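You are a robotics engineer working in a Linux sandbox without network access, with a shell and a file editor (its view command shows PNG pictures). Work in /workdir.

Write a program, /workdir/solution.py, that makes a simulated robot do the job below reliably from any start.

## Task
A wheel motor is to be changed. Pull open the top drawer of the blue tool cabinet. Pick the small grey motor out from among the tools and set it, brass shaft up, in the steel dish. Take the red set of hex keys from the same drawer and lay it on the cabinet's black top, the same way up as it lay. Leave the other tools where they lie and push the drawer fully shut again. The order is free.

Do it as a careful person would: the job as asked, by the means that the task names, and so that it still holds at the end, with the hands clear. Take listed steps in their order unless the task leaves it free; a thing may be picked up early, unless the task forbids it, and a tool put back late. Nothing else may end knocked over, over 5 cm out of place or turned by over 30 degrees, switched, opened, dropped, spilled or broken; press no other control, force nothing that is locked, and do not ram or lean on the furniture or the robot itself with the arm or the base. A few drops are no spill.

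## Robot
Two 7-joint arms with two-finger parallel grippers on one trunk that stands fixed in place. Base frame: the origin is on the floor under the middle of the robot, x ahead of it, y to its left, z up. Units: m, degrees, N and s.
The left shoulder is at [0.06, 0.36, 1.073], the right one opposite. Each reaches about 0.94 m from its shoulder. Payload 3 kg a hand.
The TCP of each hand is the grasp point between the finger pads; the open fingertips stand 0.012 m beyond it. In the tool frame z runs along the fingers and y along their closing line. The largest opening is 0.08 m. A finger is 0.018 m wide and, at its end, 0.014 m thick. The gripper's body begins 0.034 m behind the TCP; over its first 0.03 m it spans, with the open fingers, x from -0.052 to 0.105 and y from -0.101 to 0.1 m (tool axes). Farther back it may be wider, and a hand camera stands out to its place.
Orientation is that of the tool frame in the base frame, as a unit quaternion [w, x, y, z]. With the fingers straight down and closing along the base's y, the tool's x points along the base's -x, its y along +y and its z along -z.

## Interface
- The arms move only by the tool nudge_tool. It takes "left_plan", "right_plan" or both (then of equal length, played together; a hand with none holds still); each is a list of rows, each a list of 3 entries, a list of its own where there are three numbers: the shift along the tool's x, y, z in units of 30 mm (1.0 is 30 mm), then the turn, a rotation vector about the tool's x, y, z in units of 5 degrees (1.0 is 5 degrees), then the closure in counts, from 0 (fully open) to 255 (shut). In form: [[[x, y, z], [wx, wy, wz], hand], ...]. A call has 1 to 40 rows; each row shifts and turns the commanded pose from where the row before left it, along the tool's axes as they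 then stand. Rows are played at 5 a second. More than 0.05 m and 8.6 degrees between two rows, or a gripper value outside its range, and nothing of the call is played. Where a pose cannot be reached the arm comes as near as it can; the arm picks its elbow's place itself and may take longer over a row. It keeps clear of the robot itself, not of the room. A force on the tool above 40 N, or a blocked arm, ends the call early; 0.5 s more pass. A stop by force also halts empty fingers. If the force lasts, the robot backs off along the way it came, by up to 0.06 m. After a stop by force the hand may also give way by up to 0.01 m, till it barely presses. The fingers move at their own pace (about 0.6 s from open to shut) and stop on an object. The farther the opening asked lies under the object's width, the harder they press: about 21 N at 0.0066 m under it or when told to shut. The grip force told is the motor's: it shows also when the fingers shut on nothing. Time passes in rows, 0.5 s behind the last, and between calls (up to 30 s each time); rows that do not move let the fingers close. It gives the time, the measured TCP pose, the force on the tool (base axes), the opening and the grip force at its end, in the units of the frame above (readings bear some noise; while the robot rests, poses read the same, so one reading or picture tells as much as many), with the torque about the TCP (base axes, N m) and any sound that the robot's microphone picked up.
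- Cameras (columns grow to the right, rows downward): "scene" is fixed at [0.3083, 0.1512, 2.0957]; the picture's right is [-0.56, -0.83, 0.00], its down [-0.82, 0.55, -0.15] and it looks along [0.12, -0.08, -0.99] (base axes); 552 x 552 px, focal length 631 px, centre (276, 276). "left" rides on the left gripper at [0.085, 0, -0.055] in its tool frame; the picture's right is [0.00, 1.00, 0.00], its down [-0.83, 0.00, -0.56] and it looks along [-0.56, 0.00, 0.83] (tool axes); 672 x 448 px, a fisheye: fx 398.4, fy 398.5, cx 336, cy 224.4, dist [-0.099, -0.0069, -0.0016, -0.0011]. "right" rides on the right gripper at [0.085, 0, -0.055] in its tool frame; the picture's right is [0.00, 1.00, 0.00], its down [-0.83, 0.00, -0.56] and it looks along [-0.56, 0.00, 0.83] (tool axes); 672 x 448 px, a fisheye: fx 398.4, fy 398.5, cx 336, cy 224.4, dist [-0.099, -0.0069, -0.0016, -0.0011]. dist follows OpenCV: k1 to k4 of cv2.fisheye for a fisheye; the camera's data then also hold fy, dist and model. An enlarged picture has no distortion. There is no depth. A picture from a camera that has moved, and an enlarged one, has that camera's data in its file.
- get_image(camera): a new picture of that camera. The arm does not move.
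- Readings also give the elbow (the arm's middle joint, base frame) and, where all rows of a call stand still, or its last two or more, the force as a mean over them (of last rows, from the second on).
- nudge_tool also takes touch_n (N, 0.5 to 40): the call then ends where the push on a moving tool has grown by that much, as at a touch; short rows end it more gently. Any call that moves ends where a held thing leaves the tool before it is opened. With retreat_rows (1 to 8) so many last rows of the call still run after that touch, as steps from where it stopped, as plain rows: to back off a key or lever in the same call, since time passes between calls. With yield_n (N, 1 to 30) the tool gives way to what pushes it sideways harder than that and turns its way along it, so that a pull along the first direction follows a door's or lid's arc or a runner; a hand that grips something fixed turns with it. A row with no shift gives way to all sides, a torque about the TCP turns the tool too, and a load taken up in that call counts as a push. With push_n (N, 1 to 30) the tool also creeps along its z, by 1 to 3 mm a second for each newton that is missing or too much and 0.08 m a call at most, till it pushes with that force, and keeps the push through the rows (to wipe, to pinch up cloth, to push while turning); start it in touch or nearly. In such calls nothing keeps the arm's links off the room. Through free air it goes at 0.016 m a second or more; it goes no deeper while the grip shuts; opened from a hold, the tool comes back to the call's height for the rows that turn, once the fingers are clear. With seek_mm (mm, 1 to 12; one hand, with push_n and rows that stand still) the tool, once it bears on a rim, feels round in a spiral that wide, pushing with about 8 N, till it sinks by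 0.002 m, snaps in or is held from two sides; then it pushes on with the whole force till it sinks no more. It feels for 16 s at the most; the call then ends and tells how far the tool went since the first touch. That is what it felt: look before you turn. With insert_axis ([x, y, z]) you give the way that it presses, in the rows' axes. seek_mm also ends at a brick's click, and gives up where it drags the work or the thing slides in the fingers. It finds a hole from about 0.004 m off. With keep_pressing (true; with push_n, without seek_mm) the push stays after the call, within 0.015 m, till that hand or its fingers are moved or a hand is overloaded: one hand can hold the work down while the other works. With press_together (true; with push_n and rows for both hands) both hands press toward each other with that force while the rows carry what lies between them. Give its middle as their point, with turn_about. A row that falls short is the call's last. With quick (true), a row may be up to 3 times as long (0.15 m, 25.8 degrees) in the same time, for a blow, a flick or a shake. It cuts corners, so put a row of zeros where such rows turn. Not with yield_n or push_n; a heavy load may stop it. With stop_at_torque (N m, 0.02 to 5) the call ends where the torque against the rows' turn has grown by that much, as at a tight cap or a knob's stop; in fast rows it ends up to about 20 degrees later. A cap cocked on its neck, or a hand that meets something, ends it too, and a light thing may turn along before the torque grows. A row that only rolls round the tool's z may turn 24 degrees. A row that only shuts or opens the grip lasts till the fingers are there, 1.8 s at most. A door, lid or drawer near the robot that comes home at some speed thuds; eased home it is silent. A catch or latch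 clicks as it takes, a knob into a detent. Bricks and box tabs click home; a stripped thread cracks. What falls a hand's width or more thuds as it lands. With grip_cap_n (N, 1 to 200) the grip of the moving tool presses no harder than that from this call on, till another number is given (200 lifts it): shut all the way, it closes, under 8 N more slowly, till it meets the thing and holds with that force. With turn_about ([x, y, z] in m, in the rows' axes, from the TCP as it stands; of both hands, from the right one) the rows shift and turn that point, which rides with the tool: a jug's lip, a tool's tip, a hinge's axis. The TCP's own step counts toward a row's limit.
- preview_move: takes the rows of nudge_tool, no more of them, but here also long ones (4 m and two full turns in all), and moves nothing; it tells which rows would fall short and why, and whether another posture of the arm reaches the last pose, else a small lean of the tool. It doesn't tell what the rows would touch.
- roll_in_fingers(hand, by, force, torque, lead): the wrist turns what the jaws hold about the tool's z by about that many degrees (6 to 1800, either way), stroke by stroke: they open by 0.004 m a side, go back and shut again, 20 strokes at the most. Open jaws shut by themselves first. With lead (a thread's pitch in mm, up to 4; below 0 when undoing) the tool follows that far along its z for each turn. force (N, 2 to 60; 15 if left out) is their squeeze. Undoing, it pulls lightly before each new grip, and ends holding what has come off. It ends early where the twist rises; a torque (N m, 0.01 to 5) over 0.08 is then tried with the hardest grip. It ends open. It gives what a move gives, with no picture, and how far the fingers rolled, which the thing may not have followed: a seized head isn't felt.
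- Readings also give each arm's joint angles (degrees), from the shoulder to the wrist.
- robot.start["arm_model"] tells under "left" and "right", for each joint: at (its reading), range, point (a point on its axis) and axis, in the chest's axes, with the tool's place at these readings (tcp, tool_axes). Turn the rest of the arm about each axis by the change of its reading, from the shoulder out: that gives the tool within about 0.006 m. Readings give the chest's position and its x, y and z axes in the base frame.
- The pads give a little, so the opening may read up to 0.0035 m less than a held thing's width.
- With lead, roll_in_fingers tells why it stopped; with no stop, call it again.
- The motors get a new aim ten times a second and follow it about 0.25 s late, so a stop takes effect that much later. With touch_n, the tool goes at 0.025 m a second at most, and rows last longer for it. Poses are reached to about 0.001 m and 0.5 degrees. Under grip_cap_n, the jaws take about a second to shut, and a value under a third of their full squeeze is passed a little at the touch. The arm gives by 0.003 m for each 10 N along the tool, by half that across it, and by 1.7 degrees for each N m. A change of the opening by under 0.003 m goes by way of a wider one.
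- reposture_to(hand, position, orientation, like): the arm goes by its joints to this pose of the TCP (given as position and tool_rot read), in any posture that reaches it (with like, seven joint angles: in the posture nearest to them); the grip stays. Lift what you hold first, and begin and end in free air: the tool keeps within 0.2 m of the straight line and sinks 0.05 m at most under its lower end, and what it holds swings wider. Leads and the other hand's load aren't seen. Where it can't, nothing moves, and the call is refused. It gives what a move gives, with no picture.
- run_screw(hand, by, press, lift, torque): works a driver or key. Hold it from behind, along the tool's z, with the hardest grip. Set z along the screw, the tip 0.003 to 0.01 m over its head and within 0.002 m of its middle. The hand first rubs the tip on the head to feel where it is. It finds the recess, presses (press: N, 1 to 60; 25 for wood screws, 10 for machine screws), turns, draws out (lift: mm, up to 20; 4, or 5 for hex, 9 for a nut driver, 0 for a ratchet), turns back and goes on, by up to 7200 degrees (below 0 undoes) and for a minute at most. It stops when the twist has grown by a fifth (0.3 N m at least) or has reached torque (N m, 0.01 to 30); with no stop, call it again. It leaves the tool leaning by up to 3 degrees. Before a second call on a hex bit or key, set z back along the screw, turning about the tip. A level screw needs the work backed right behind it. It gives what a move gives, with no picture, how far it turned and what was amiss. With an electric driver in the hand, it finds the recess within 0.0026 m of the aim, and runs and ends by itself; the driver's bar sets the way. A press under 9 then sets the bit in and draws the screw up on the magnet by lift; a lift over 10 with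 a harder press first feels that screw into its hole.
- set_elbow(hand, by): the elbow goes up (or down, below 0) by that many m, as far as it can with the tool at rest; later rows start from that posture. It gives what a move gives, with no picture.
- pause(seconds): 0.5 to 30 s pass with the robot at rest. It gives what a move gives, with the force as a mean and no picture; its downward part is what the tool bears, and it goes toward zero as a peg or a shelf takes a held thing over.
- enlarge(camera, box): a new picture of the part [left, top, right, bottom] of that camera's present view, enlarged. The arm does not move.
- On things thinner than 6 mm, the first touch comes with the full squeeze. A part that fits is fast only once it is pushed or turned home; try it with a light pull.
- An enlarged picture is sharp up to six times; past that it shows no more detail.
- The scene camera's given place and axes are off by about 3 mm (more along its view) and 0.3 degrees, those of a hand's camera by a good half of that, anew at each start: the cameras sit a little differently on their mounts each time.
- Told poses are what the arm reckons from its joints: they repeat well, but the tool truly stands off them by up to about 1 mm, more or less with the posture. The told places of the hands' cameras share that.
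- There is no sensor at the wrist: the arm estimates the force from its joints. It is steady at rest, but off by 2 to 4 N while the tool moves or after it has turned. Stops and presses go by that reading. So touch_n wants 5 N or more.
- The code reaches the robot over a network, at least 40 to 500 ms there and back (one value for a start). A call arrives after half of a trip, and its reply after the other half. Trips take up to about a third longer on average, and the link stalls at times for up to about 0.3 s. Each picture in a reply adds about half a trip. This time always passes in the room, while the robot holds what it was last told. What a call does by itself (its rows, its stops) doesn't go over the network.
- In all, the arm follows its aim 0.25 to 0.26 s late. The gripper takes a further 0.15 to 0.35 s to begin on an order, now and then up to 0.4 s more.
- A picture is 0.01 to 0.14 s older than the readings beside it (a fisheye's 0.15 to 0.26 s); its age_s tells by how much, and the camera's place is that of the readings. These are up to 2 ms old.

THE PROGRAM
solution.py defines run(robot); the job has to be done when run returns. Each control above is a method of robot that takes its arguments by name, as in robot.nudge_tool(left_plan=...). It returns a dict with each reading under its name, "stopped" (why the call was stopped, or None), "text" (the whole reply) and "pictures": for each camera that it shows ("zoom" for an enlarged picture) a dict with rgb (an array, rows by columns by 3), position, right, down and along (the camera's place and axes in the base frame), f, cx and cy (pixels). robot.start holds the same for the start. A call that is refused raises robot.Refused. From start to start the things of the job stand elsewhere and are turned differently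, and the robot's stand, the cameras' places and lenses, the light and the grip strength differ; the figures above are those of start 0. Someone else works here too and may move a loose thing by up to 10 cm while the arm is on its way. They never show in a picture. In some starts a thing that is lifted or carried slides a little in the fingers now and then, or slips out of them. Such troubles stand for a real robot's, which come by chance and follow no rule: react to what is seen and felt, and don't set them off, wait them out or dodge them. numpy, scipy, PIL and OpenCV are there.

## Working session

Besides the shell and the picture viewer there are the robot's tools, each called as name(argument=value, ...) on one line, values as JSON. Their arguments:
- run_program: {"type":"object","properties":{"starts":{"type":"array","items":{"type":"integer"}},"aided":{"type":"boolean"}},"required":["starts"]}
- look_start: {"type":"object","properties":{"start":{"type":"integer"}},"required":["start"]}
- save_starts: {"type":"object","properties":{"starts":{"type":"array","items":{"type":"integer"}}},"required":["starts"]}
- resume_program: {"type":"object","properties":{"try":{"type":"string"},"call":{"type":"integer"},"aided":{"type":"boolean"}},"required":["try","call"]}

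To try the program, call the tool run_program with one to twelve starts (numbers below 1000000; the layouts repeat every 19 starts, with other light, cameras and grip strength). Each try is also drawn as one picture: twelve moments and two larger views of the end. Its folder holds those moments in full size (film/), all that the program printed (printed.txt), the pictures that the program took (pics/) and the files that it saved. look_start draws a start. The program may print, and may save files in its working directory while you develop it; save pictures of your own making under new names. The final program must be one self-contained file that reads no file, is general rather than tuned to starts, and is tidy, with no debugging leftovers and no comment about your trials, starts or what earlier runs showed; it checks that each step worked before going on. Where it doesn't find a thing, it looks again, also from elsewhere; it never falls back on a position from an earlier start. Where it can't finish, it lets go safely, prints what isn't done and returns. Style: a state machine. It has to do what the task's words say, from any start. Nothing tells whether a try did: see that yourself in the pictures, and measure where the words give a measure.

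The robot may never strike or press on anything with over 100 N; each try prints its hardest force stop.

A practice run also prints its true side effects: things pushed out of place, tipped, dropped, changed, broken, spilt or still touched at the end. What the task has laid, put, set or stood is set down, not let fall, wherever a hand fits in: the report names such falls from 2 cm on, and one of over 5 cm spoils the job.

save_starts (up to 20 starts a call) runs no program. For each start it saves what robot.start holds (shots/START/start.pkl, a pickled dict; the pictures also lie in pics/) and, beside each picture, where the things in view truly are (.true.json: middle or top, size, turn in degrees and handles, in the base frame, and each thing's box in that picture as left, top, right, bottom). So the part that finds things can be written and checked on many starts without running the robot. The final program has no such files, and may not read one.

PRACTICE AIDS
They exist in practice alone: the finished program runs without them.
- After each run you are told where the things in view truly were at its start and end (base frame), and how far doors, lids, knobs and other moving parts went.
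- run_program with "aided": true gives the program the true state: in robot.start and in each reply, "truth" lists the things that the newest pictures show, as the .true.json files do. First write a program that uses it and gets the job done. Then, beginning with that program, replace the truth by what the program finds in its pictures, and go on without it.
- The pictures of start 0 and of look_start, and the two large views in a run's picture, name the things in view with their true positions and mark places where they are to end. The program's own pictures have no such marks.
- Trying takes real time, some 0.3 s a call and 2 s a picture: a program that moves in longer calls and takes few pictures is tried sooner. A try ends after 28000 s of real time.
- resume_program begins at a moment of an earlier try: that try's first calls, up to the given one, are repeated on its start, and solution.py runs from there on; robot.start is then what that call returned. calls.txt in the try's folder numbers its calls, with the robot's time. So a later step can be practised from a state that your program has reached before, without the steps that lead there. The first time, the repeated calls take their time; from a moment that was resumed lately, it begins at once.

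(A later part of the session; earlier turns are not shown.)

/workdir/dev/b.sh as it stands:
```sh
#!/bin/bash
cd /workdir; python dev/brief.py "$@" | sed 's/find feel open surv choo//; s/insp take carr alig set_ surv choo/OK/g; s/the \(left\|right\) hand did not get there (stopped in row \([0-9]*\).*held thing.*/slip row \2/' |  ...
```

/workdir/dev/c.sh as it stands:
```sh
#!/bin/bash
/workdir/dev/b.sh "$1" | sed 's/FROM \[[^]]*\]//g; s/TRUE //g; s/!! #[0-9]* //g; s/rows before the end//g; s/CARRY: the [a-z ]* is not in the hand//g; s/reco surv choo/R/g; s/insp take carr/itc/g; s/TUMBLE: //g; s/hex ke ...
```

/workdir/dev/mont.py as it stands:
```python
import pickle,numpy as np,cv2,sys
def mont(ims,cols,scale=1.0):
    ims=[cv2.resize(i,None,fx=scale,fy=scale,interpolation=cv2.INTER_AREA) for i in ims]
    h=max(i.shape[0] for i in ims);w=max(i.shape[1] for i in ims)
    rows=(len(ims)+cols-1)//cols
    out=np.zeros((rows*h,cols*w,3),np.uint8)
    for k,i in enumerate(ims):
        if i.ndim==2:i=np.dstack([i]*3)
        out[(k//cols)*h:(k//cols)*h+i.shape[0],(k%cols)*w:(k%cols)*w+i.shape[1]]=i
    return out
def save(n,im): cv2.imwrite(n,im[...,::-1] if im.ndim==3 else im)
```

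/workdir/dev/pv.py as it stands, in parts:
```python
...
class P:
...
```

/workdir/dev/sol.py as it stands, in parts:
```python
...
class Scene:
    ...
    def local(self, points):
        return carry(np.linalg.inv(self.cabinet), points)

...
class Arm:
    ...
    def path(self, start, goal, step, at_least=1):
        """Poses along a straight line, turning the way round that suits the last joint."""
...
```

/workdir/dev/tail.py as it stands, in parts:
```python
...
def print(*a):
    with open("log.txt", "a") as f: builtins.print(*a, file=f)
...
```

run_program(starts=[55,56,57,58,59,60,61,62,63,64,65,66], aided=true)

```text
start 55: the program ran to its end; ended at 265 s after 114 calls; force stops 0; side effects: none; picture: runs/027_start55/film.png
truly, at the start (base frame, m): top tool cabinet drawer middle [0.761, 0.1, 0.872], slid to 0.0 (shut 0.0, open 0.375); weigh dish top [0.72, 0.213, 0.971], turned 90.0 degrees; tool cabinet top top [0.86, 0.1, 0.96], turned -90.0 degrees; weighing dish middle [0.72, 0.213, 0.977], turned 90.0 degrees; ring binder middle [0.92, 0.38, 1.119], turned -90.0 degrees; solder reel middle [0.95, -0.1, 0.972], turned 180.0 degrees
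truly, at the end (base frame, m): top tool cabinet drawer middle [0.761, 0.1, 0.872], slid to -0.0 (shut 0.0, open 0.375); spare wheel motor middle [0.719, 0.213, 0.984], turned 16.0 degrees; weigh dish top [0.72, 0.213, 0.971], turned 90.0 degrees; hex key set middle [0.727, -0.138, 0.974], turned -15.0 degrees; tool cabinet top top [0.86, 0.1, 0.96], turned -90.0 degrees
truly, parts that move: top tool cabinet drawer slides from 0 (shut) to 375 (open) mm: 0 at the start, 0 to 360.3 on the way, -0 at the end; second tool cabinet drawer slides from 0 (shut) to 375 (open) mm: 0 at the start, 0 to 0 on the way, 0 at the end; third tool cabinet drawer slides from 0 (shut) to 375 (open) mm: 0 at the start, 0 to 0 on the way, 0 at the end; fourth tool cabinet drawer slides from 0 (shut) to 375 (open) mm: 0 at the start, 0 to 0 on the way, 0 at the end; motor shaft turns from 0 (shut) to 360 (open) degrees: -0 at the start, -0 to -0 on the way, -0 at the end

start 56: the program ran to its end; ended at 291 s after 109 calls; force stops 0; side effects: none; picture: runs/027_start56/film.png
truly, at the start (base frame, m): top tool cabinet drawer middle [0.711, 0.2, 0.872], slid to 0.0 (shut 0.0, open 0.375); weigh dish top [0.776, 0.182, 0.971], turned -9.0 degrees; tool cabinet top top [0.81, 0.2, 0.96], turned -90.0 degrees; weighing dish middle [0.776, 0.182, 0.977], turned -9.0 degrees; solder reel middle [0.9, 0.0, 0.972], turned 180.0 degrees
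truly, at the end (base frame, m): top tool cabinet drawer middle [0.711, 0.2, 0.872], slid to -0.0 (shut 0.0, open 0.375); spare wheel motor middle [0.777, 0.177, 0.984], turned -105.0 degrees; weigh dish top [0.776, 0.182, 0.971], turned -9.0 degrees; hex key set middle [0.679, -0.043, 0.974], turned -15.0 degrees; tool cabinet top top [0.81, 0.2, 0.96], turned -90.0 degrees
truly, parts that move: top tool cabinet drawer slides from 0 (shut) to 375 (open) mm: 0 at the start, 0 to 359.5 on the way, -0 at the end; second tool cabinet drawer slides from 0 (shut) to 375 (open) mm: 0 at the start, 0 to 0 on the way, 0 at the end; third tool cabinet drawer slides from 0 (shut) to 375 (open) mm: 0 at the start, 0 to 0 on the way, 0 at the end; fourth tool cabinet drawer slides from 0 (shut) to 375 (open) mm: 0 at the start, 0 to 0 on the way, 0 at the end; motor shaft turns from 0 (shut) to 360 (open) degrees: 0 at the start, 0 to 0 on the way, -0 at the end

start 57: the program ran to its end; ended at 299 s after 112 calls; force stops 0; side effects: none; picture: runs/027_start57/film.png
truly, at the start (base frame, m): top tool cabinet drawer middle [0.761, 0.1, 0.872], slid to 0.0 (shut 0.0, open 0.375); weigh dish top [0.755, 0.209, 0.971], turned -173.0 degrees; tool cabinet top top [0.86, 0.1, 0.96], turned -90.0 degrees; weighing dish middle [0.755, 0.209, 0.977], turned -173.0 degrees; ring binder middle [0.92, 0.38, 1.119], turned -90.0 degrees; solder reel middle [0.95, -0.1, 0.972], turned 180.0 degrees; solder reel middle [1.0, -0.17, 0.972], turned 180.0 degrees
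truly, at the end (base frame, m): top tool cabinet drawer middle [0.761, 0.1, 0.872], slid to -0.0 (shut 0.0, open 0.375); spare wheel motor middle [0.753, 0.208, 0.984], turned -44.0 degrees; weigh dish top [0.755, 0.209, 0.971], turned -173.0 degrees; hex key set middle [0.728, -0.138, 0.974], turned 134.0 degrees; tool cabinet top top [0.86, 0.1, 0.96], turned -90.0 degrees
truly, parts that move: top tool cabinet drawer slides from 0 (shut) to 375 (open) mm: 0 at the start, 0 to 359 on the way, -0 at the end; second tool cabinet drawer slides from 0 (shut) to 375 (open) mm: 0 at the start, 0 to 0 on the way, 0 at the end; third tool cabinet drawer slides from 0 (shut) to 375 (open) mm: 0 at the start, 0 to 0 on the way, 0 at the end; fourth tool cabinet drawer slides from 0 (shut) to 375 (open) mm: 0 at the start, 0 to 0 on the way, 0 at the end; motor shaft turns from 0 (shut) to 360 (open) degrees: 0 at the start, 0 to 0 on the way, -0 at the end

start 58: the program ran to its end; ended at 228 s after 100 calls; force stops 0; side effects: none; picture: runs/027_start58/film.png
truly, at the start (base frame, m): top tool cabinet drawer middle [0.761, 0.0, 0.872], slid to 0.0 (shut 0.0, open 0.375); weigh dish top [0.787, -0.025, 0.971], turned -159.0 degrees; tool cabinet top top [0.86, 0.0, 0.96], turned -90.0 degrees; weighing dish middle [0.787, -0.025, 0.977], turned -159.0 degrees; ring binder middle [0.92, 0.28, 1.119], turned -90.0 degrees
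truly, at the end (base frame, m): top tool cabinet drawer middle [0.761, 0.0, 0.872], slid to -0.0 (shut 0.0, open 0.375); spare wheel motor middle [0.788, -0.024, 0.984], turned -31.0 degrees; weigh dish top [0.787, -0.025, 0.971], turned -159.0 degrees; hex key set middle [0.729, -0.24, 0.974], turned 165.0 degrees; tool cabinet top top [0.86, 0.0, 0.96], turned -90.0 degrees
truly, parts that move: top tool cabinet drawer slides from 0 (shut) to 375 (open) mm: 0 at the start, 0 to 359.9 on the way, -0 at the end; second tool cabinet drawer slides from 0 (shut) to 375 (open) mm: 0 at the start, 0 to 0 on the way, 0 at the end; third tool cabinet drawer slides from 0 (shut) to 375 (open) mm: 0 at the start, 0 to 0 on the way, 0 at the end; fourth tool cabinet drawer slides from 0 (shut) to 375 (open) mm: 0 at the start, 0 to 0 on the way, 0 at the end; motor shaft turns from 0 (shut) to 360 (open) degrees: 0 at the start, 0 to 0 on the way, -0 at the end

start 59: the program ran to its end; ended at 335 s after 134 calls; force stops 0; side effects: none; picture: runs/027_start59/film.png
truly, at the start (base frame, m): top tool cabinet drawer middle [0.761, 0.0, 0.872], slid to 0.0 (shut 0.0, open 0.375); weigh dish top [0.724, 0.005, 0.971], turned 13.0 degrees; tool cabinet top top [0.86, 0.0, 0.96], turned -90.0 degrees; ring binder middle [0.92, 0.28, 1.119], turned -90.0 degrees; weighing dish middle [0.724, 0.005, 0.977], turned 13.0 degrees
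truly, at the end (base frame, m): top tool cabinet drawer middle [0.761, 0.0, 0.872], slid to -0.0 (shut 0.0, open 0.375); spare wheel motor middle [0.724, 0.003, 0.984], turned 165.0 degrees; weigh dish top [0.724, 0.005, 0.971], turned 13.0 degrees; hex key set middle [0.729, -0.239, 0.974], turned -15.0 degrees; tool cabinet top top [0.86, 0.0, 0.96], turned -90.0 degrees
truly, parts that move: top tool cabinet drawer slides from 0 (shut) to 375 (open) mm: 0 at the start, 0 to 360.6 on the way, -0 at the end; second tool cabinet drawer slides from 0 (shut) to 375 (open) mm: 0 at the start, 0 to 0 on the way, 0 at the end; third tool cabinet drawer slides from 0 (shut) to 375 (open) mm: 0 at the start, 0 to 0 on the way, 0 at the end; fourth tool cabinet drawer slides from 0 (shut) to 375 (open) mm: 0 at the start, 0 to 0 on the way, 0 at the end; motor shaft turns from 0 (shut) to 360 (open) degrees: 0 at the start, 0 to 0 on the way, 0 at the end

start 60: the program ran to its end; ended at 280 s after 112 calls; force stops 0; side effects: none; picture: runs/027_start60/film.png
truly, at the start (base frame, m): top tool cabinet drawer middle [0.761, 0.05, 0.872], slid to 0.0 (shut 0.0, open 0.375); weigh dish top [0.807, 0.019, 0.971], turned 18.0 degrees; tool cabinet top top [0.86, 0.05, 0.96], turned -90.0 degrees; weighing dish middle [0.807, 0.019, 0.977], turned 18.0 degrees; ring binder middle [0.92, 0.33, 1.119], turned -90.0 degrees
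truly, at the end (base frame, m): top tool cabinet drawer middle [0.761, 0.05, 0.872], slid to -0.0 (shut 0.0, open 0.375); spare wheel motor middle [0.806, 0.018, 0.984], turned 105.0 degrees; weigh dish top [0.807, 0.019, 0.971], turned 18.0 degrees; hex key set middle [0.71, 0.148, 0.974], turned -15.0 degrees; tool cabinet top top [0.86, 0.05, 0.96], turned -90.0 degrees
truly, parts that move: top tool cabinet drawer slides from 0 (shut) to 375 (open) mm: 0 at the start, 0 to 359.9 on the way, -0 at the end; second tool cabinet drawer slides from 0 (shut) to 375 (open) mm: 0 at the start, 0 to 0 on the way, 0 at the end; third tool cabinet drawer slides from 0 (shut) to 375 (open) mm: 0 at the start, 0 to 0 on the way, 0 at the end; fourth tool cabinet drawer slides from 0 (shut) to 375 (open) mm: 0 at the start, 0 to 0 on the way, 0 at the end; motor shaft turns from 0 (shut) to 360 (open) degrees: 0 at the start, 0 to 0 on the way, -0 at the end

start 61: the program ran to its end; ended at 394 s after 140 calls; force stops 0; side effects: none; picture: runs/027_start61/film.png
truly, at the start (base frame, m): top tool cabinet drawer middle [0.761, 0.05, 0.872], slid to 0.0 (shut 0.0, open 0.375); weigh dish top [0.707, 0.099, 0.971], turned 54.0 degrees; tool cabinet top top [0.86, 0.05, 0.96], turned -90.0 degrees; weighing dish middle [0.707, 0.099, 0.977], turned 54.0 degrees; ring binder middle [0.92, 0.33, 1.119], turned -90.0 degrees
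truly, at the end (base frame, m): top tool cabinet drawer middle [0.761, 0.05, 0.872], slid to -0.0 (shut 0.0, open 0.375); spare wheel motor middle [0.706, 0.099, 0.984], turned -149.0 degrees; weigh dish top [0.707, 0.099, 0.971], turned 54.0 degrees; hex key set middle [0.728, -0.195, 0.974], turned -15.0 degrees; tool cabinet top top [0.86, 0.05, 0.96], turned -90.0 degrees
truly, parts that move: top tool cabinet drawer slides from 0 (shut) to 375 (open) mm: 0 at the start, 0 to 359.6 on the way, -0 at the end; second tool cabinet drawer slides from 0 (shut) to 375 (open) mm: 0 at the start, 0 to 0 on the way, 0 at the end; third tool cabinet drawer slides from 0 (shut) to 375 (open) mm: 0 at the start, 0 to 0 on the way, 0 at the end; fourth tool cabinet drawer slides from 0 (shut) to 375 (open) mm: 0 at the start, 0 to 0 on the way, 0 at the end; motor shaft turns from 0 (shut) to 360 (open) degrees: -0 at the start, -0 to -0 on the way, -0 at the end

start 62: the program ran to its end; ended at 269 s after 111 calls; force stops 0; side effects: none; picture: runs/027_start62/film.png
truly, at the start (base frame, m): top tool cabinet drawer middle [0.711, 0.0, 0.872], slid to 0.0 (shut 0.0, open 0.375); weigh dish top [0.686, 0.115, 0.971], turned 33.0 degrees; tool cabinet top top [0.81, 0.0, 0.96], turned -90.0 degrees; weighing dish middle [0.686, 0.115, 0.977], turned 33.0 degrees; ring binder middle [0.87, 0.28, 1.119], turned -90.0 degrees
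truly, at the end (base frame, m): top tool cabinet drawer middle [0.711, 0.0, 0.872], slid to -0.0 (shut 0.0, open 0.375); spare wheel motor middle [0.684, 0.115, 0.984], turned -135.0 degrees; weigh dish top [0.686, 0.115, 0.971], turned 33.0 degrees; hex key set middle [0.677, -0.072, 0.974], turned -15.0 degrees; tool cabinet top top [0.81, 0.0, 0.96], turned -90.0 degrees
truly, parts that move: top tool cabinet drawer slides from 0 (shut) to 375 (open) mm: 0 at the start, 0 to 360.9 on the way, -0 at the end; second tool cabinet drawer slides from 0 (shut) to 375 (open) mm: 0 at the start, 0 to 0 on the way, 0 at the end; third tool cabinet drawer slides from 0 (shut) to 375 (open) mm: 0 at the start, 0 to 0 on the way, 0 at the end; fourth tool cabinet drawer slides from 0 (shut) to 375 (open) mm: 0 at the start, 0 to 0 on the way, 0 at the end; motor shaft turns from 0 (shut) to 360 (open) degrees: 0 at the start, 0 to 0 on the way, 0 at the end

start 63: the program ran to its end; ended at 363 s after 131 calls; force stops 0; side effects: motor tipped; picture: runs/027_start63/film.png
truly, at the start (base frame, m): top tool cabinet drawer middle [0.761, 0.0, 0.872], slid to 0.0 (shut 0.0, open 0.375); weigh dish top [0.848, 0.097, 0.971], turned 94.0 degrees; tool cabinet top top [0.86, 0.0, 0.96], turned -90.0 degrees; ring binder middle [0.92, 0.28, 1.119], turned -90.0 degrees; weighing dish middle [0.848, 0.097, 0.977], turned 94.0 degrees
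truly, at the end (base frame, m): top tool cabinet drawer middle [0.761, 0.0, 0.872], slid to -0.0 (shut 0.0, open 0.375); spare wheel motor middle [1.001, 0.0, 0.877], turned 87.0 degrees; weigh dish top [0.848, 0.097, 0.971], turned 94.0 degrees; hex key set middle [0.725, -0.236, 0.974], turned -15.0 degrees; tool cabinet top top [0.86, 0.0, 0.96], turned -90.0 degrees
truly, parts that move: top tool cabinet drawer slides from 0 (shut) to 375 (open) mm: 0 at the start, 0 to 361.1 on the way, -0 at the end; second tool cabinet drawer slides from 0 (shut) to 375 (open) mm: 0 at the start, 0 to 0 on the way, 0 at the end; third tool cabinet drawer slides from 0 (shut) to 375 (open) mm: 0 at the start, 0 to 0 on the way, 0 at the end; fourth tool cabinet drawer slides from 0 (shut) to 375 (open) mm: 0 at the start, 0 to 0 on the way, 0 at the end; motor shaft turns from 0 (shut) to 360 (open) degrees: 0 at the start, 0 to 0.1 on the way, 0.1 at the end

start 64: the program ran to its end; ended at 276 s after 112 calls; force stops 0; side effects: none; picture: runs/027_start64/film.png
truly, at the start (base frame, m): top tool cabinet drawer middle [0.761, 0.0, 0.872], slid to 0.0 (shut 0.0, open 0.375); weigh dish top [0.743, 0.023, 0.971], turned -105.0 degrees; tool cabinet top top [0.86, 0.0, 0.96], turned -90.0 degrees; weighing dish middle [0.743, 0.023, 0.977], turned -105.0 degrees; ring binder middle [0.92, 0.28, 1.119], turned -90.0 degrees; solder reel middle [0.95, -0.2, 0.972], turned 180.0 degrees
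truly, at the end (base frame, m): top tool cabinet drawer middle [0.761, 0.0, 0.872], slid to -0.0 (shut 0.0, open 0.375); spare wheel motor middle [0.743, 0.02, 0.984], turned -14.0 degrees; weigh dish top [0.743, 0.023, 0.971], turned -105.0 degrees; hex key set middle [0.727, -0.245, 0.974], turned 166.0 degrees; tool cabinet top top [0.86, 0.0, 0.96], turned -90.0 degrees
truly, parts that move: top tool cabinet drawer slides from 0 (shut) to 375 (open) mm: 0 at the start, 0 to 360.4 on the way, -0 at the end; second tool cabinet drawer slides from 0 (shut) to 375 (open) mm: 0 at the start, 0 to 0 on the way, 0 at the end; third tool cabinet drawer slides from 0 (shut) to 375 (open) mm: 0 at the start, 0 to 0 on the way, 0 at the end; fourth tool cabinet drawer slides from 0 (shut) to 375 (open) mm: 0 at the start, 0 to 0 on the way, 0 at the end; motor shaft turns from 0 (shut) to 360 (open) degrees: -0 at the start, -0 to -0 on the way, -0 at the end

start 65: the program ran to its end; ended at 290 s after 112 calls; force stops 0; side effects: none; picture: runs/027_start65/film.png
truly, at the start (base frame, m): top tool cabinet drawer middle [0.711, 0.05, 0.872], slid to 0.0 (shut 0.0, open 0.375); weigh dish top [0.791, 0.074, 0.971], turned -172.0 degrees; tool cabinet top top [0.81, 0.05, 0.96], turned -90.0 degrees; ring binder middle [0.87, 0.33, 1.119], turned -90.0 degrees; weighing dish middle [0.791, 0.074, 0.977], turned -172.0 degrees; solder reel middle [0.9, -0.15, 0.972], turned 180.0 degrees; solder reel middle [0.95, -0.22, 0.972], turned 180.0 degrees
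truly, at the end (base frame, m): top tool cabinet drawer middle [0.711, 0.05, 0.872], slid to -0.0 (shut 0.0, open 0.375); spare wheel motor middle [0.79, 0.074, 0.984], turned -75.0 degrees; weigh dish top [0.791, 0.074, 0.971], turned -172.0 degrees; hex key set middle [0.68, -0.197, 0.974], turned -30.0 degrees; tool cabinet top top [0.81, 0.05, 0.96], turned -90.0 degrees
truly, parts that move: top tool cabinet drawer slides from 0 (shut) to 375 (open) mm: 0 at the start, 0 to 360.7 on the way, -0 at the end; second tool cabinet drawer slides from 0 (shut) to 375 (open) mm: 0 at the start, 0 to 0 on the way, 0 at the end; third tool cabinet drawer slides from 0 (shut) to 375 (open) mm: 0 at the start, 0 to 0 on the way, 0 at the end; fourth tool cabinet drawer slides from 0 (shut) to 375 (open) mm: 0 at the start, 0 to 0 on the way, 0 at the end; motor shaft turns from 0 (shut) to 360 (open) degrees: -0 at the start, -0 to -0 on the way, 0 at the end

start 66: the program ran to its end; ended at 858 s after 355 calls; force stops 0; side effects: none; picture: runs/027_start66/film.png
truly, at the start (base frame, m): top tool cabinet drawer middle [0.761, 0.1, 0.872], slid to 0.0 (shut 0.0, open 0.375); weigh dish top [0.726, 0.176, 0.971], turned -69.0 degrees; tool cabinet top top [0.86, 0.1, 0.96], turned -90.0 degrees; weighing dish middle [0.726, 0.176, 0.977], turned -69.0 degrees; ring binder middle [0.92, 0.38, 1.119], turned -90.0 degrees
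truly, at the end (base frame, m): top tool cabinet drawer middle [0.761, 0.1, 0.872], slid to -0.0 (shut 0.0, open 0.375); spare wheel motor middle [0.727, 0.174, 0.984], turned 60.0 degrees; weigh dish top [0.726, 0.176, 0.971], turned -69.0 degrees; hex key set middle [0.73, -0.143, 0.974], turned -180.0 degrees; tool cabinet top top [0.86, 0.1, 0.96], turned -90.0 degrees
truly, parts that move: top tool cabinet drawer slides from 0 (shut) to 375 (open) mm: 0 at the start, 0 to 360.2 on the way, -0 at the end; second tool cabinet drawer slides from 0 (shut) to 375 (open) mm: 0 at the start, 0 to 0 on the way, 0 at the end; third tool cabinet drawer slides from 0 (shut) to 375 (open) mm: 0 at the start, 0 to 0 on the way, 0 at the end; fourth tool cabinet drawer slides from 0 (shut) to 375 (open) mm: 0 at the start, 0 to 0 on the way, 0 at the end; motor shaft turns from 0 (shut) to 360 (open) degrees: 0 at the start, 0 to 0 on the way, 0 at the end
```

```bash
cd /workdir && dev/c.sh '027*' 2200
```

```text
027_start55 OK OK END
027_start56 OK OK END
027_start57 OK OK END
027_start58 OK OK END
027_start59 OK itc #75 spare w [0.361, -0.182, 0.865] yaw 137.0 tilt 0 CARRY: slip row 11 R OK END
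027_start60 OK OK END
027_start61 OK OK END
027_start62 OK OK END
027_start63 OK itc #75 spare w [0.639, 0.0, 0.877] yaw 87.0 tilt 90 CARRY: slip row 29 R END Not done: the motor does not stand shaft up in the dish.

027_start64 OK OK END
027_start65 OK OK END
027_start66 itc #42 hex key [0.362, 0.033, 0.87] yaw 5.0 tilt 90 CARRY: slip row 5 R OK itc #138 hex key [0.366, 0.027, 0.87] yaw 23.0 tilt 90 CARRY: slip row 10 R OK insp take NOTE NOTE TAKE: the left hand did not get there (out of reach) R itc alig set_ surv choo itc #301 hex key [0.703, -0.145, 0.974] yaw 177.0 tilt 0 CARRY: slip row 6 R OK END
```

```bash
cd /workdir && grep -n -A48 '#62 ' runs/027_start63/log.txt | cut -c1-230 | head -70; ls runs/027_start63 | head -50; cat dev/pv.py
```

```text
79:    #62 147s nudge l n15 [0.4505, 0.1197, 1.2012] ypr 0 0 -0 F [-2.1, -1.0, -0.6] op 0.0799 0.1 J [-27, -30, 46, 118, 21, 83, 13]  
80-    #63 150s repos l n0 [0.4504, 0.12, 1.2] ypr 0 0 -0 F [-0.9, -2.3, -1.0] op 0.0799 0.1 J [32, -19, 0, 120, 0, 79, 32]  
81-    #65 154s nudge l n9 [0.4424, -0.0757, 1.0321] ypr -45 -22 0 F [-2.2, -2.5, 0.3] op 0.0799 0.1 J [41, 22, 9, 93, -2, 88, 5]  
82-    #67 get_image {'camera': 'left'}
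83-  seen: dish [-3.  0.] 0 t0/0 | hex  [-3.  2.] -0 t0/0 | moto [ 1. -3.] 1 t0/0 | tape [-3.  1.] 0 t0/1 cpu 1.7
84-  grasp: motor left cost 0.5 [ 0.408 -0.041  0.873] w 0.0455 op 0.060 hold [0.    0.    0.009]
85-== take
86-    #68 158s nudge l n4 [0.4076, -0.0405, 0.9483] ypr -48 -20 -0 F [-1.6, -1.3, 0.3] op 0.0799 0.1 J [40, 17, 9, 113, -2, 71, 3]  
87-    #70 get_image {'camera': 'left'}
88-    #71 160s nudge l n1 [0.408, -0.0405, 0.9483] ypr -48 -20 -0 F [-1.4, -1.1, -0.7] op 0.061 0.1 J [40, 17, 9, 113, -2, 71, 3]  
89-    #72 165s nudge l n19 T6 [0.4081, -0.0412, 0.8731] ypr -48 -20 -0 F [0.4, -0.9, 1.4] op 0.061 0.1 J [43, 24, 7, 115, -2, 62, 3]  
90-    #73 167s nudge l n1 [0.4079, -0.0412, 0.873] ypr -48 -20 -0 F [-0.9, -1.6, 1.0] op 0.0455 28.8 J [43, 24, 7, 115, -2, 62, 3]  
91-    #74 168s nudge l n4 [0.4081, -0.0408, 0.8928] ypr -48 -20 -0 F [0.7, -1.5, -2.0] op 0.0455 29.0 J [42, 22, 7, 114, -2, 64, 3]  
92-        TRUE spare w [0.404, -0.037, 0.885] yaw -138.0 tilt 0 in hand [ 3. -0.  9.]
93-== carry
94-    #75 174s nudge l n30 [0.7329, 0.0356, 1.036] ypr 180 -20 -0 F [0.3, -1.5, 1.6] op 0.0 22.8 J [24, 28, 4, 89, -16, 46, -144] STOP stopped in row 29 (left hand): the held thing left the tool; the commanded pose is now the mea
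95-        TRUE spare w [0.639, 0.0, 0.877] yaw 87.0 tilt 90 FROM [0.404, -0.037, 0.885]
96-CARRY: the left hand did not get there (stopped in row 29 (left hand): the held thing left the tool; the commanded pose is now the measured one)
97-== recover
98-    #78 179s nudge l n7 [0.5975, 0.0338, 1.1502] ypr 180 -20 -0 F [-0.4, -0.6, 2.9] op 0.0 22.8 J [26, 3, 8, 108, -14, 53, -139]  
99-== survey
100-    #79 184s nudge l n23 [0.4478, -0.0398, 1.2] ypr 0 -20 0 F [4.1, -0.4, 0.5] op 0.0799 0.0 J [37, 10, 4, 86, 12, 100, 42]  
101-    #81 get_image {'camera': 'left'}
102-    #82 187s nudge l n5 [0.4471, 0.1397, 1.1988] ypr 0 -20 -0 F [0.6, -2.7, -0.9] op 0.0799 0.2 J [28, -9, -3, 108, 8, 99, 26]  
103-    #84 get_image {'camera': 'left'}
104-    #85 190s nudge l n5 [0.5683, 0.0605, 1.2499] ypr 0 14 -0 F [-0.6, -0.7, -0.1] op 0.0799 0.2 J [30, -2, 3, 99, -8, 72, 35]  
105-    #87 get_image {'camera': 'left'}
106-    #88 197s nudge l n5 [0.5179, 0.1811, 1.1301] ypr -0 35 0 F [0.8, -1.3, 1.8] op 0.0799 0.0 J [25, -25, -2, 147, -30, 29, 45]  
107-    #90 get_image {'camera': 'left'}
108-    #91 201s nudge l n7 [0.5176, -0.0802, 1.1304] ypr -0 35 0 F [1.4, -1.1, 0.4] op 0.0799 0.1 J [30, 3, 19, 114, -39, 45, 72]  
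109-    #93 get_image {'camera': 'left'}
110-    #94 204s nudge l n4 [0.6482, -0.0989, 1.1994] ypr 0 30 -0 F [1.1, -1.1, -0.5] op 0.0799 0.1 J [28, 23, 18, 78, -31, 61, 54]  
111-    #96 get_image {'camera': 'left'}
112-    #97 225s nudge l n5 [0.4979, -0.1196, 1.1309] ypr 0 0 -0 F [3.1, -1.6, 1.5] op 0.0799 0.0 J [27, 18, 24, 88, -8, 76, 52]  
113-    #99 get_image {'camera': 'left'}
114-    #100 228s nudge l n8 [0.4981, 0.2003, 1.1312] ypr -0 0 -0 F [0.6, -1.5, 0.1] op 0.0799 0.0 J [10, -17, 9, 128, 3, 69, 17]  
115-    #102 get_image {'camera': 'left'}
116-    #103 231s nudge l n5 [0.6286, 0.2004, 1.2004] ypr -0 35 0 F [2.4, -1.2, 0.1] op 0.0799 0.0 J [5, -12, 11, 124, -13, 34, 25]  
117-    #105 get_image {'camera': 'left'}
118-  seen: dish [ 4. -3.] 0 t0/0 | hex  [ 3. -3.] -0 t0/0 | moto [ 2. -1.] 1 t90/90 | tape [ 2. -2.] 1 t0/1 cpu 51.8
119-  cabinet err [-0.3  0.5] yaw -0.02 travel 0.3614 0.3611
120-== choose
121-  grasp: motor left cost 0.5 [ 0.408 -0.041  0.873] w 0.0455 op 0.060 hold [0.    0.    0.009]
122-== shut_drawer
123-    #106 266s nudge l n15 [0.2786, 0.6602, 1.273] ypr 55 -0 -0 F [3.4, -1.3, 0.2] op 0.0799 0.2 J [-18, -36, -24, 120, -14, 94, 16]  
124-    #107 268s repos l n0 [0.2802, 0.6604, 1.2732] ypr 55 -0 -0 F [2.5, -1.2, 0.2] op 0.0799 0.0 J [-52, -32, -1, 120, -1, 92, 2]  
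125-    #109 274s nudge r n15 [0.449, -0.1206, 1.1988] ypr 0 0 -0 F [1.4, -2.0, 1.2] op 0.0799 0.0 J [-27, -30, 46, 119, 21, 83, 13]  
126-    #110 276s repos r n0 [0.4501, -0.1205, 1.1997] ypr -0 0 0 F [1.2, -0.4, 3.8] op 0.0799 0.1 J [32, -19, 0, 120, 0, 79, 32]  
127-    #112 280s nudge r n1 [0.45, -0.1206, 1.2001] ypr -0 -0 0 F [0.9, -2.7, 2.5] op 0.0 22.6 J [32, -19, 0, 120, 0, 79, 32]  
calls.txt
film
film.png
log.txt
p006.pkl
p025.pkl
p028.pkl
p031.pkl
p034.pkl
p037.pkl
p044.pkl
p052.pkl
p055.pkl
p058.pkl
p067.pkl
p070.pkl
p081.pkl
p084.pkl
p087.pkl
p090.pkl
p093.pkl
p096.pkl
p099.pkl
p102.pkl
p105.pkl
p122.pkl
p125.pkl
p128.pkl
pics
printed.txt
solution.py
start.pkl
import sys,pickle,glob;sys.path.insert(0,'/workdir/dev')
import sol;from sol import *
from mont import *
np.set_printoptions(precision=3,suppress=True,linewidth=200)
import os,functools
@functools.lru_cache(None)
def start_of(d):
    return pickle.load(open(d+'/start.pkl' if os.path.exists(d+'/start.pkl') else '/workdir/shots/%s/start.pkl'%d.split('start')[1],'rb'))
@functools.lru_cache(None)
def gains_of(d,h): return colour_gains(start_of(d)['pictures'][h])
NAMES = {"dish": "weighing dish", "motor": "spare wheel motor", "hex key set": "hex key set", "tape measure": "tape measure"}
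class P:
    def __init__(s,f):
        s.f=f;r=pickle.load(open(f,'rb'));(s.h,s.pic),=r['pictures'].items();s.T=dict(r['known']);s.T.update({t['name']:t for t in r.get('truth',[])});s.now={t['name'] for t in r.get('truth',[])};s.r=r['readings']
        if s.h in('left','right'):
            w,x,y,z=s.r[s.h+'_tool_rot'];s.tool=pose(s.r[s.h+'_position'],Rotation.from_quat([x,y,z,w]).as_matrix());s.op=s.r[s.h+'_opening'];s.holding=s.r[s.h+'_grip_force']>5 and s.op>0.02
        if 'top tool cabinet drawer' in s.T:
            d=s.T['top tool cabinet drawer'];s.scene=Scene(pose([d['handles'][0][0]+d['now'],d['handles'][0][1],0]));s.scene.travel=d['now']
    def view(s,*held):
        if s.h not in('left','right'):return View(s.pic,np.ones(3))
        return View(s.pic,gains_of(os.path.dirname(s.f),s.h),[carry(s.tool,b) for b in [box(*r) for r in finger_boxes(s.op)]+list(held)])
def get(run,n): return P(glob.glob('/workdir/runs/%s/p%03d.pkl'%(run,n))[0])
if __name__=='__main__':
    ims=[]
    for a in sys.argv[1:]:
        run,ns=a.split(':')
        for n in ns.split(','): ims.append(get(run,int(n)).pic['rgb'])
    save('/workdir/dev/m.png',mont(ims,min(3,len(ims)),0.7 if len(ims)>2 else 1))
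```

```bash
cd /workdir && python dev/pv.py 027_start63:70,81,90,93,99,102
```

```text
(no output)
```

View /workdir/dev/m.png

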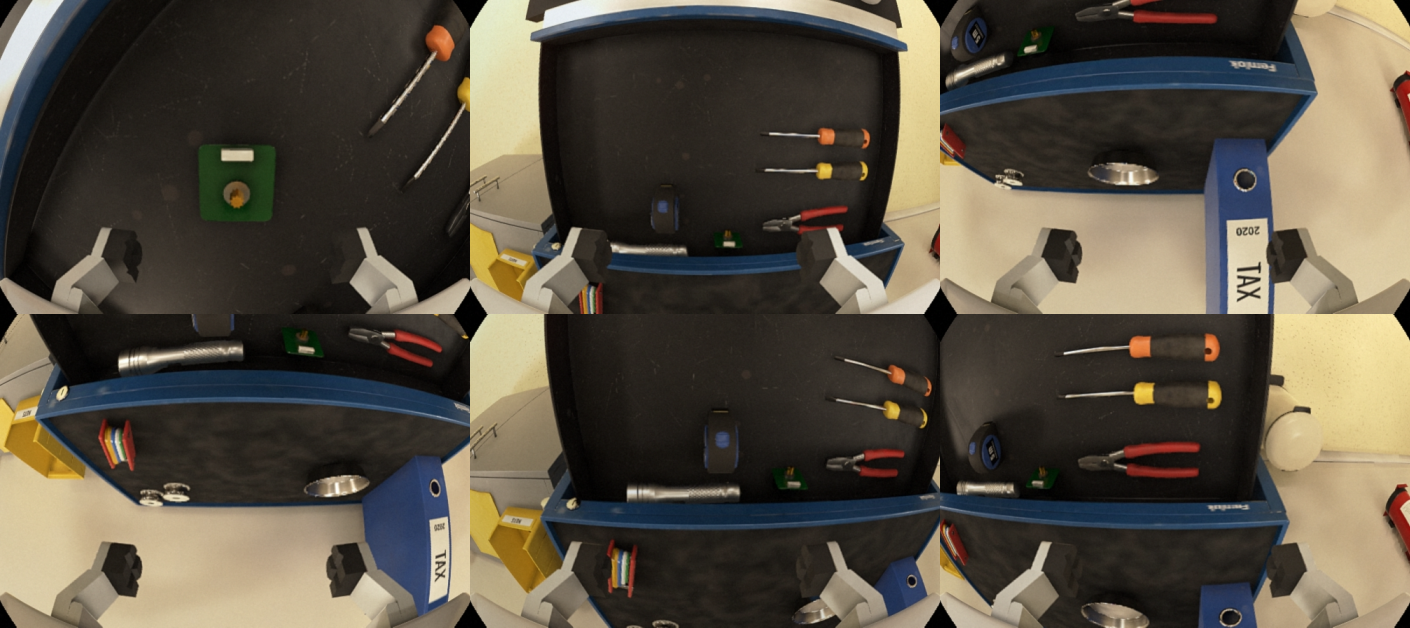

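```bash
cd /workdir && cat dev/drop.py; python - <<'E'
import sys,glob,pickle;sys.path.insert(0,'dev')
from pv import *
done={}
for d in sorted(glob.glob('runs/02[27]_start*')):
    k=int(d.split('start')[1])%19
    if k in done: continue
    fs=sorted(glob.glob(d+'/p0*.pkl'))
    p=P(fs[3])
    done[k]=(d,p)
for k in sorted(done):
    d,p=done[k];s=''
    for n,t in p.T.items():
        if 'centre' in t and 0.85<t['centre'][2]<0.93 and 'drawer' not in n:
            u,v,_=p.scene.local(np.array(t['centre']));s+=' %s %.0f,%.0f'%(n.replace('spare wheel ','')[:4],u*100,v*100)+('/%d'%t['yaw'] if n[:3] in('hex','spa') else '')
    print(k,d[5:],'%.3f'%p.scene.travel,s)
E
```

```text
# ---- dev only: lose each part once on the last stretch of its carry
_carry = Job.carry; DROPPED = set()
def carry_and_drop(job):
    if job.part in DROPPED: return _carry(job)
    DROPPED.add(job.part); rb = job.robot; real = rb.nudge_tool; key = job.arm.side + "_plan"
    rng = np.random.default_rng(int(rb.start["left_position"][0] * 1e4) + len(DROPPED))
    def nudge(**k):
        del rb.nudge_tool
        n = int(rng.integers(1, 8)); print("TUMBLE: drop", job.part.name, n, "rows before the end")
        for row in k[key][-n:]: row[2] = int(255 * (1 - (job.arm.opening + 0.012) / 0.08))
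        real(**k)
        return real(**{key: [[[0, 0, 0], [0, 0, 0], 255]]})
    rb.nudge_tool = nudge
    return _carry(job)
Job.carry = carry_and_drop
0 027_start57 0.359  moto -24,-7/-83 hex  -23,-18/116 tape -13,-10 flat -19,15 plie -10,15 cros -25,15 torc -4,-15 moto -23,-7
1 027_start58 0.360  moto -22,7/-150 hex  -18,-13/156 cros -15,15 flat -9,15 tape -3,-10 plie 0,15 torc 6,-15 moto -22,6
2 027_start59 0.361  moto -23,-25/116 hex  -13,-18/-89 tape -12,-10 flat -18,15 plie -9,15 cros -24,15 torc -3,-15 moto -23,-25
3 027_start60 0.360  moto -22,7/71 hex  -17,-20/-26 cros -14,15 flat -8,15 tape -2,-10 plie 1,15 torc 7,-15 moto -22,7
4 027_start61 0.360  moto -28,20/3 hex  -23,-10/11 tape -9,-6 flat -15,18 cros -21,18 moto -28,20 plie -5,18 torc 0,-12
5 022_start43 0.361  moto -24,-15/-131 hex  -13,-20/-28 tape -9,-6 flat -15,19 cros -21,19 moto -24,-15 plie -5,18 torc 0,-11
6 022_start44 0.360  moto -19,-4/-139 hex  -11,-22/-88 cros -14,15 flat -8,15 tape -2,-10 plie 1,15 torc 7,-15 moto -19,-4
7 022_start45 0.360  moto -15,-2/-43 hex  -25,-18/-144 tape -15,-10 plie -12,15 flat -21,15 cros -27,15 torc -6,-15 moto -14,-2
8 022_start46 0.360  moto -19,-4/71 hex  -26,-23/36 cros -14,15 flat -8,15 tape -2,-10 plie 1,15 torc 7,-15 moto -19,-4
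9 022_start47 0.361  moto -14,-20/55 hex  -24,-9/3 tape -9,-6 flat -15,19 cros -21,19 plie -5,18 torc 0,-11 moto -14,-20
10 022_start48 0.359  moto -17,-11/-14 hex  -17,-25/-134 tape -9,-8 flat -15,18 cros -21,18 plie -5,18 torc 0,-12 moto -17,-11
11 022_start49 0.361  moto -23,8/-63 hex  -16,-7/113 cros -14,15 flat -8,15 tape -2,-10 plie 2,15 torc 7,-15 moto -23,9
12 022_start50 0.360  moto -24,-1/-10 hex  -20,-26/-27 tape -16,-10 plie -13,15 flat -22,15 cros -28,15 torc -7,-15 moto -24,-1
13 022_start51 0.360  moto -27,-12/-105 hex  -23,-21/171 flat -15,12 cros -21,12 plie -6,12 tape -9,-13 torc 0,-18
14 022_start52 0.361  moto -25,-6/178 hex  -19,-22/139 tape -5,-10 cros -17,15 flat -11,15 plie -2,15 torc 4,-15
15 022_start53 0.359  moto -24,-12/152 hex  -21,-20/-176 flat -15,12 cros -21,12 tape -9,-13 plie -5,12 torc 0,-18
16 022_start54 0.361  moto -23,-1/-124 hex  -16,-21/65 tape -13,-10 flat -19,15 plie -9,15 cros -25,15 torc -4,-15 moto -23,-1
17 027_start55 0.360  moto -19,-7/15 hex  -16,-21/-32 flat -15,12 cros -21,12 plie -6,12 tape -9,-13 torc 0,-18 moto -19,-6
18 027_start56 0.359  moto -27,-18/151 hex  -12,-9/-11 flat -15,8 cros -21,8 plie -5,8 tape -9,-17 moto -27,-19 torc 0,-22
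```

```bash
cd /workdir && L=runs/027_start66/log.txt; grep -n -E '^    #(4[0-2]|13[5-8]|29[89]|30[01]) |NOTE|TAKE|grasp:|place:|TRUE' $L | cut -c1-200 | head -60
```

```text
36:  grasp: hex key set right cost 0.6 [0.359 0.01  0.87 ] w 0.036 op 0.051 hold [0.    0.    0.004]
41:  grasp: hex key set right cost 0.2 [0.361 0.012 0.87 ] w 0.036 op 0.051 hold [0.    0.    0.004]
47:    #40 89s nudge r n1 [0.3617, 0.0122, 0.8692] ypr -177 0 -0 F [-1.3, 2.2, -0.1] op 0.0357 41.9 J [46, 9, 5, 142, -1, 29, -131]  
48:    #41 90s nudge r n4 [0.3612, 0.0116, 0.8893] ypr -177 0 -0 F [-0.3, 3.4, 0.8] op 0.0354 40.0 J [46, 6, 5, 142, -1, 32, -132]  
50:    #42 92s nudge r n19 [0.3644, 0.0095, 0.992] ypr -177 -0 -0 F [0.7, 1.6, 0.5] op 0.0 32.7 J [45, -6, 6, 138, 1, 47, -133] STOP stopped in row 5 (right hand): the held thing left the tool; the co
51:        TRUE hex key [0.362, 0.033, 0.87] yaw 5.0 tilt 90 FROM [0.359, 0.012, 0.867]
77:  grasp: motor left cost 0.6 [ 0.457 -0.104  0.869] w 0.0455 op 0.060 hold [-0.002 -0.     0.004]
86:  grasp: motor left cost 0.3 [ 0.455 -0.101  0.869] w 0.0455 op 0.060 hold [-0.006  0.     0.004]
94:        TRUE spare w [0.46, -0.104, 0.884] yaw 55.0 tilt 0 in hand [-6. -0.  3.]
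97:        TRUE spare w [0.724, 0.174, 1.029] yaw 60.0 tilt 2 in hand [-6.  0.  4.]
98:  place: [0.72  0.176 0.988] cost 0.0
102:  place: [0.721 0.177 0.988] cost 0.0
106:        TRUE spare w [0.727, 0.174, 0.985] yaw 60.0 tilt 2 in hand [-7. -0.  4.]
132:  grasp: hex key set right cost 4.1 [0.363 0.03  0.874] w 0.028 op 0.051 hold [0.002 0.    0.003]
140:  grasp: hex key set right cost 4.0 [0.363 0.032 0.874] w 0.028 op 0.051 hold [ 0.002 -0.     0.003]
145:    #135 354s nudge r n19 T6 [0.3636, 0.0333, 0.8738] ypr -155 30 -0 F [-0.5, 0.3, -1.1] op 0.051 0.0 J [56, 23, -8, 116, 16, 70, -166]  
146:    #136 355s nudge r n1 [0.363, 0.0322, 0.874] ypr -155 30 -0 F [-0.4, 0.9, -1.1] op 0.0279 42.2 J [56, 23, -8, 116, 15, 70, -166]  
147:    #137 356s nudge r n4 [0.3628, 0.0326, 0.8938] ypr -155 30 -0 F [-1.8, 0.2, -2.3] op 0.0279 41.9 J [56, 21, -8, 116, 15, 72, -166]  
148:        TRUE hex key [0.361, 0.032, 0.89] yaw 25.0 tilt 90 in hand [ 0. -0.  4.]
150:    #138 359s nudge r n24 [0.4003, -0.0227, 1.0291] ypr -169 -1 -0 F [0.0, -0.3, -1.3] op 0.0 29.8 J [53, -9, -8, 136, -2, 52, -144] STOP stopped in row 10 (right hand): the held thing left the to
151:        TRUE hex key [0.366, 0.027, 0.87] yaw 23.0 tilt 90 FROM [0.361, 0.032, 0.89]
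177:  grasp: hex key set right cost 1.9 [0.365 0.025 0.874] w 0.028 op 0.043 hold [0.002 0.    0.003]
182:  grasp: hex key set right cost 1.6 [0.367 0.026 0.874] w 0.028 op 0.043 hold [ 0.002 -0.     0.003]
190:        TRUE hex key [0.366, 0.026, 0.89] yaw 23.0 tilt 90 in hand [ 2. -0.  2.]
193:        TRUE hex key [0.727, -0.143, 1.068] yaw 118.0 tilt 90 in hand [ 3. -0.  3.]
194:  place: [ 0.724 -0.142  1.012] cost 16.0
198:  place: [ 0.724 -0.142  1.012] cost 15.3
202:        TRUE hex key [0.727, -0.142, 1.013] yaw 101.0 tilt 90 in hand [ 3. -0.  2.]
228:  grasp: hex key set left cost 3.0 [ 0.725 -0.144  1.038] w 0.036 op 0.051 hold [0.016 0.    0.02 ]
237:  grasp: hex key set left cost 3.4 [ 0.729 -0.142  1.034] w 0.036 op 0.051 hold [0.016 0.    0.014]
240:NOTE left hand out of reach, approached as far as the arm can: row 3 (row 3: the arm is stretched; short by 0.006 m and 7.0 degrees)
242:NOTE left hand out of reach, approached as far as the arm can: row 22 (row 22: the arm is stretched; short by 0.015 m and 0.0 degrees)
243:TAKE: the left hand did not get there (out of reach)
268:  grasp: hex key set right cost 2.6 [ 0.726 -0.144  1.038] w 0.036 op 0.051 hold [-0.016  0.     0.02 ]
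277:  grasp: hex key set right cost 0.6 [ 0.728 -0.144  1.038] w 0.036 op 0.051 hold [-0.009  0.     0.024]
285:        TRUE hex key [0.728, -0.143, 1.033] yaw -18.0 tilt 90 in hand [-11.   1.  24.]
288:        TRUE hex key [0.728, -0.143, 1.056] yaw 165.0 tilt 30 in hand [-11.   1.  23.]
289:  place: [ 0.706 -0.137  1.011] cost 10.4
293:  place: [ 0.706 -0.137  1.011] cost 9.7
297:        TRUE hex key [0.729, -0.143, 0.998] yaw 165.0 tilt 29 in hand [-11.   0.  23.]
299:        TRUE hex key [0.734, -0.144, 0.974] yaw 165.0 tilt 0 in hand [ 1.  0. 45.]
313:  grasp: hex key set right cost 0.1 [ 0.732 -0.145  0.978] w 0.036 op 0.051 hold [ 0.    -0.     0.004]
318:  grasp: hex key set right cost 0.2 [ 0.732 -0.144  0.978] w 0.036 op 0.051 hold [ 0.    -0.     0.004]
323:    #298 734s nudge r n19 T6 [0.7324, -0.1447, 0.9792] ypr -15 0 -0 F [-0.2, 0.9, 2.7] op 0.0509 0.1 J [18, 33, 0, 85, 0, 62, 33]  
324:    #299 736s nudge r n1 [0.7322, -0.1446, 0.9788] ypr -15 -0 0 F [-0.1, 0.2, 2.0] op 0.0357 42.2 J [18, 33, 0, 86, 0, 62, 33]  
325:    #300 738s nudge r n4 [0.7323, -0.1454, 0.9992] ypr -15 -0 0 F [0.7, 2.3, -1.9] op 0.0356 41.3 J [18, 32, 0, 84, 0, 64, 33]  
326:        TRUE hex key [0.733, -0.145, 0.981] yaw 165.0 tilt 0 in hand [-1.  0. 18.]
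328:    #301 741s nudge r n6 [0.7277, -0.1432, 1.0356] ypr -15 0 0 F [2.0, 2.4, -1.5] op 0.0 32.3 J [18, 29, 0, 83, 0, 68, 33] STOP stopped in row 6 (right hand): the held thing left the tool; the com
329:        TRUE hex key [0.703, -0.145, 0.974] yaw 177.0 tilt 0 FROM [0.733, -0.145, 0.981]
343:  grasp: hex key set right cost 0.0 [ 0.701 -0.147  0.978] w 0.036 op 0.051 hold [ 0.    -0.     0.004]
348:  grasp: hex key set right cost 0.2 [ 0.701 -0.146  0.978] w 0.036 op 0.051 hold [0.    0.    0.004]
356:        TRUE hex key [0.703, -0.146, 0.994] yaw 177.0 tilt 0 in hand [-2. -0.  5.]
359:        TRUE hex key [0.729, -0.142, 1.031] yaw -180.0 tilt 0 in hand [-2. -0.  5.]
360:  place: [ 0.728 -0.143  0.978] cost 0.4
364:  place: [ 0.728 -0.143  0.978] cost 0.3
368:        TRUE hex key [0.731, -0.143, 0.974] yaw -180.0 tilt 0 in hand [-2.  1.  5.]
382:  grasp: hex key set right cost 0.2 [ 0.701 -0.146  0.978] w 0.036 op 0.051 hold [0.    0.    0.004]
400:  grasp: hex key set right cost 0.2 [ 0.701 -0.146  0.978] w 0.036 op 0.051 hold [0.    0.    0.004]
```

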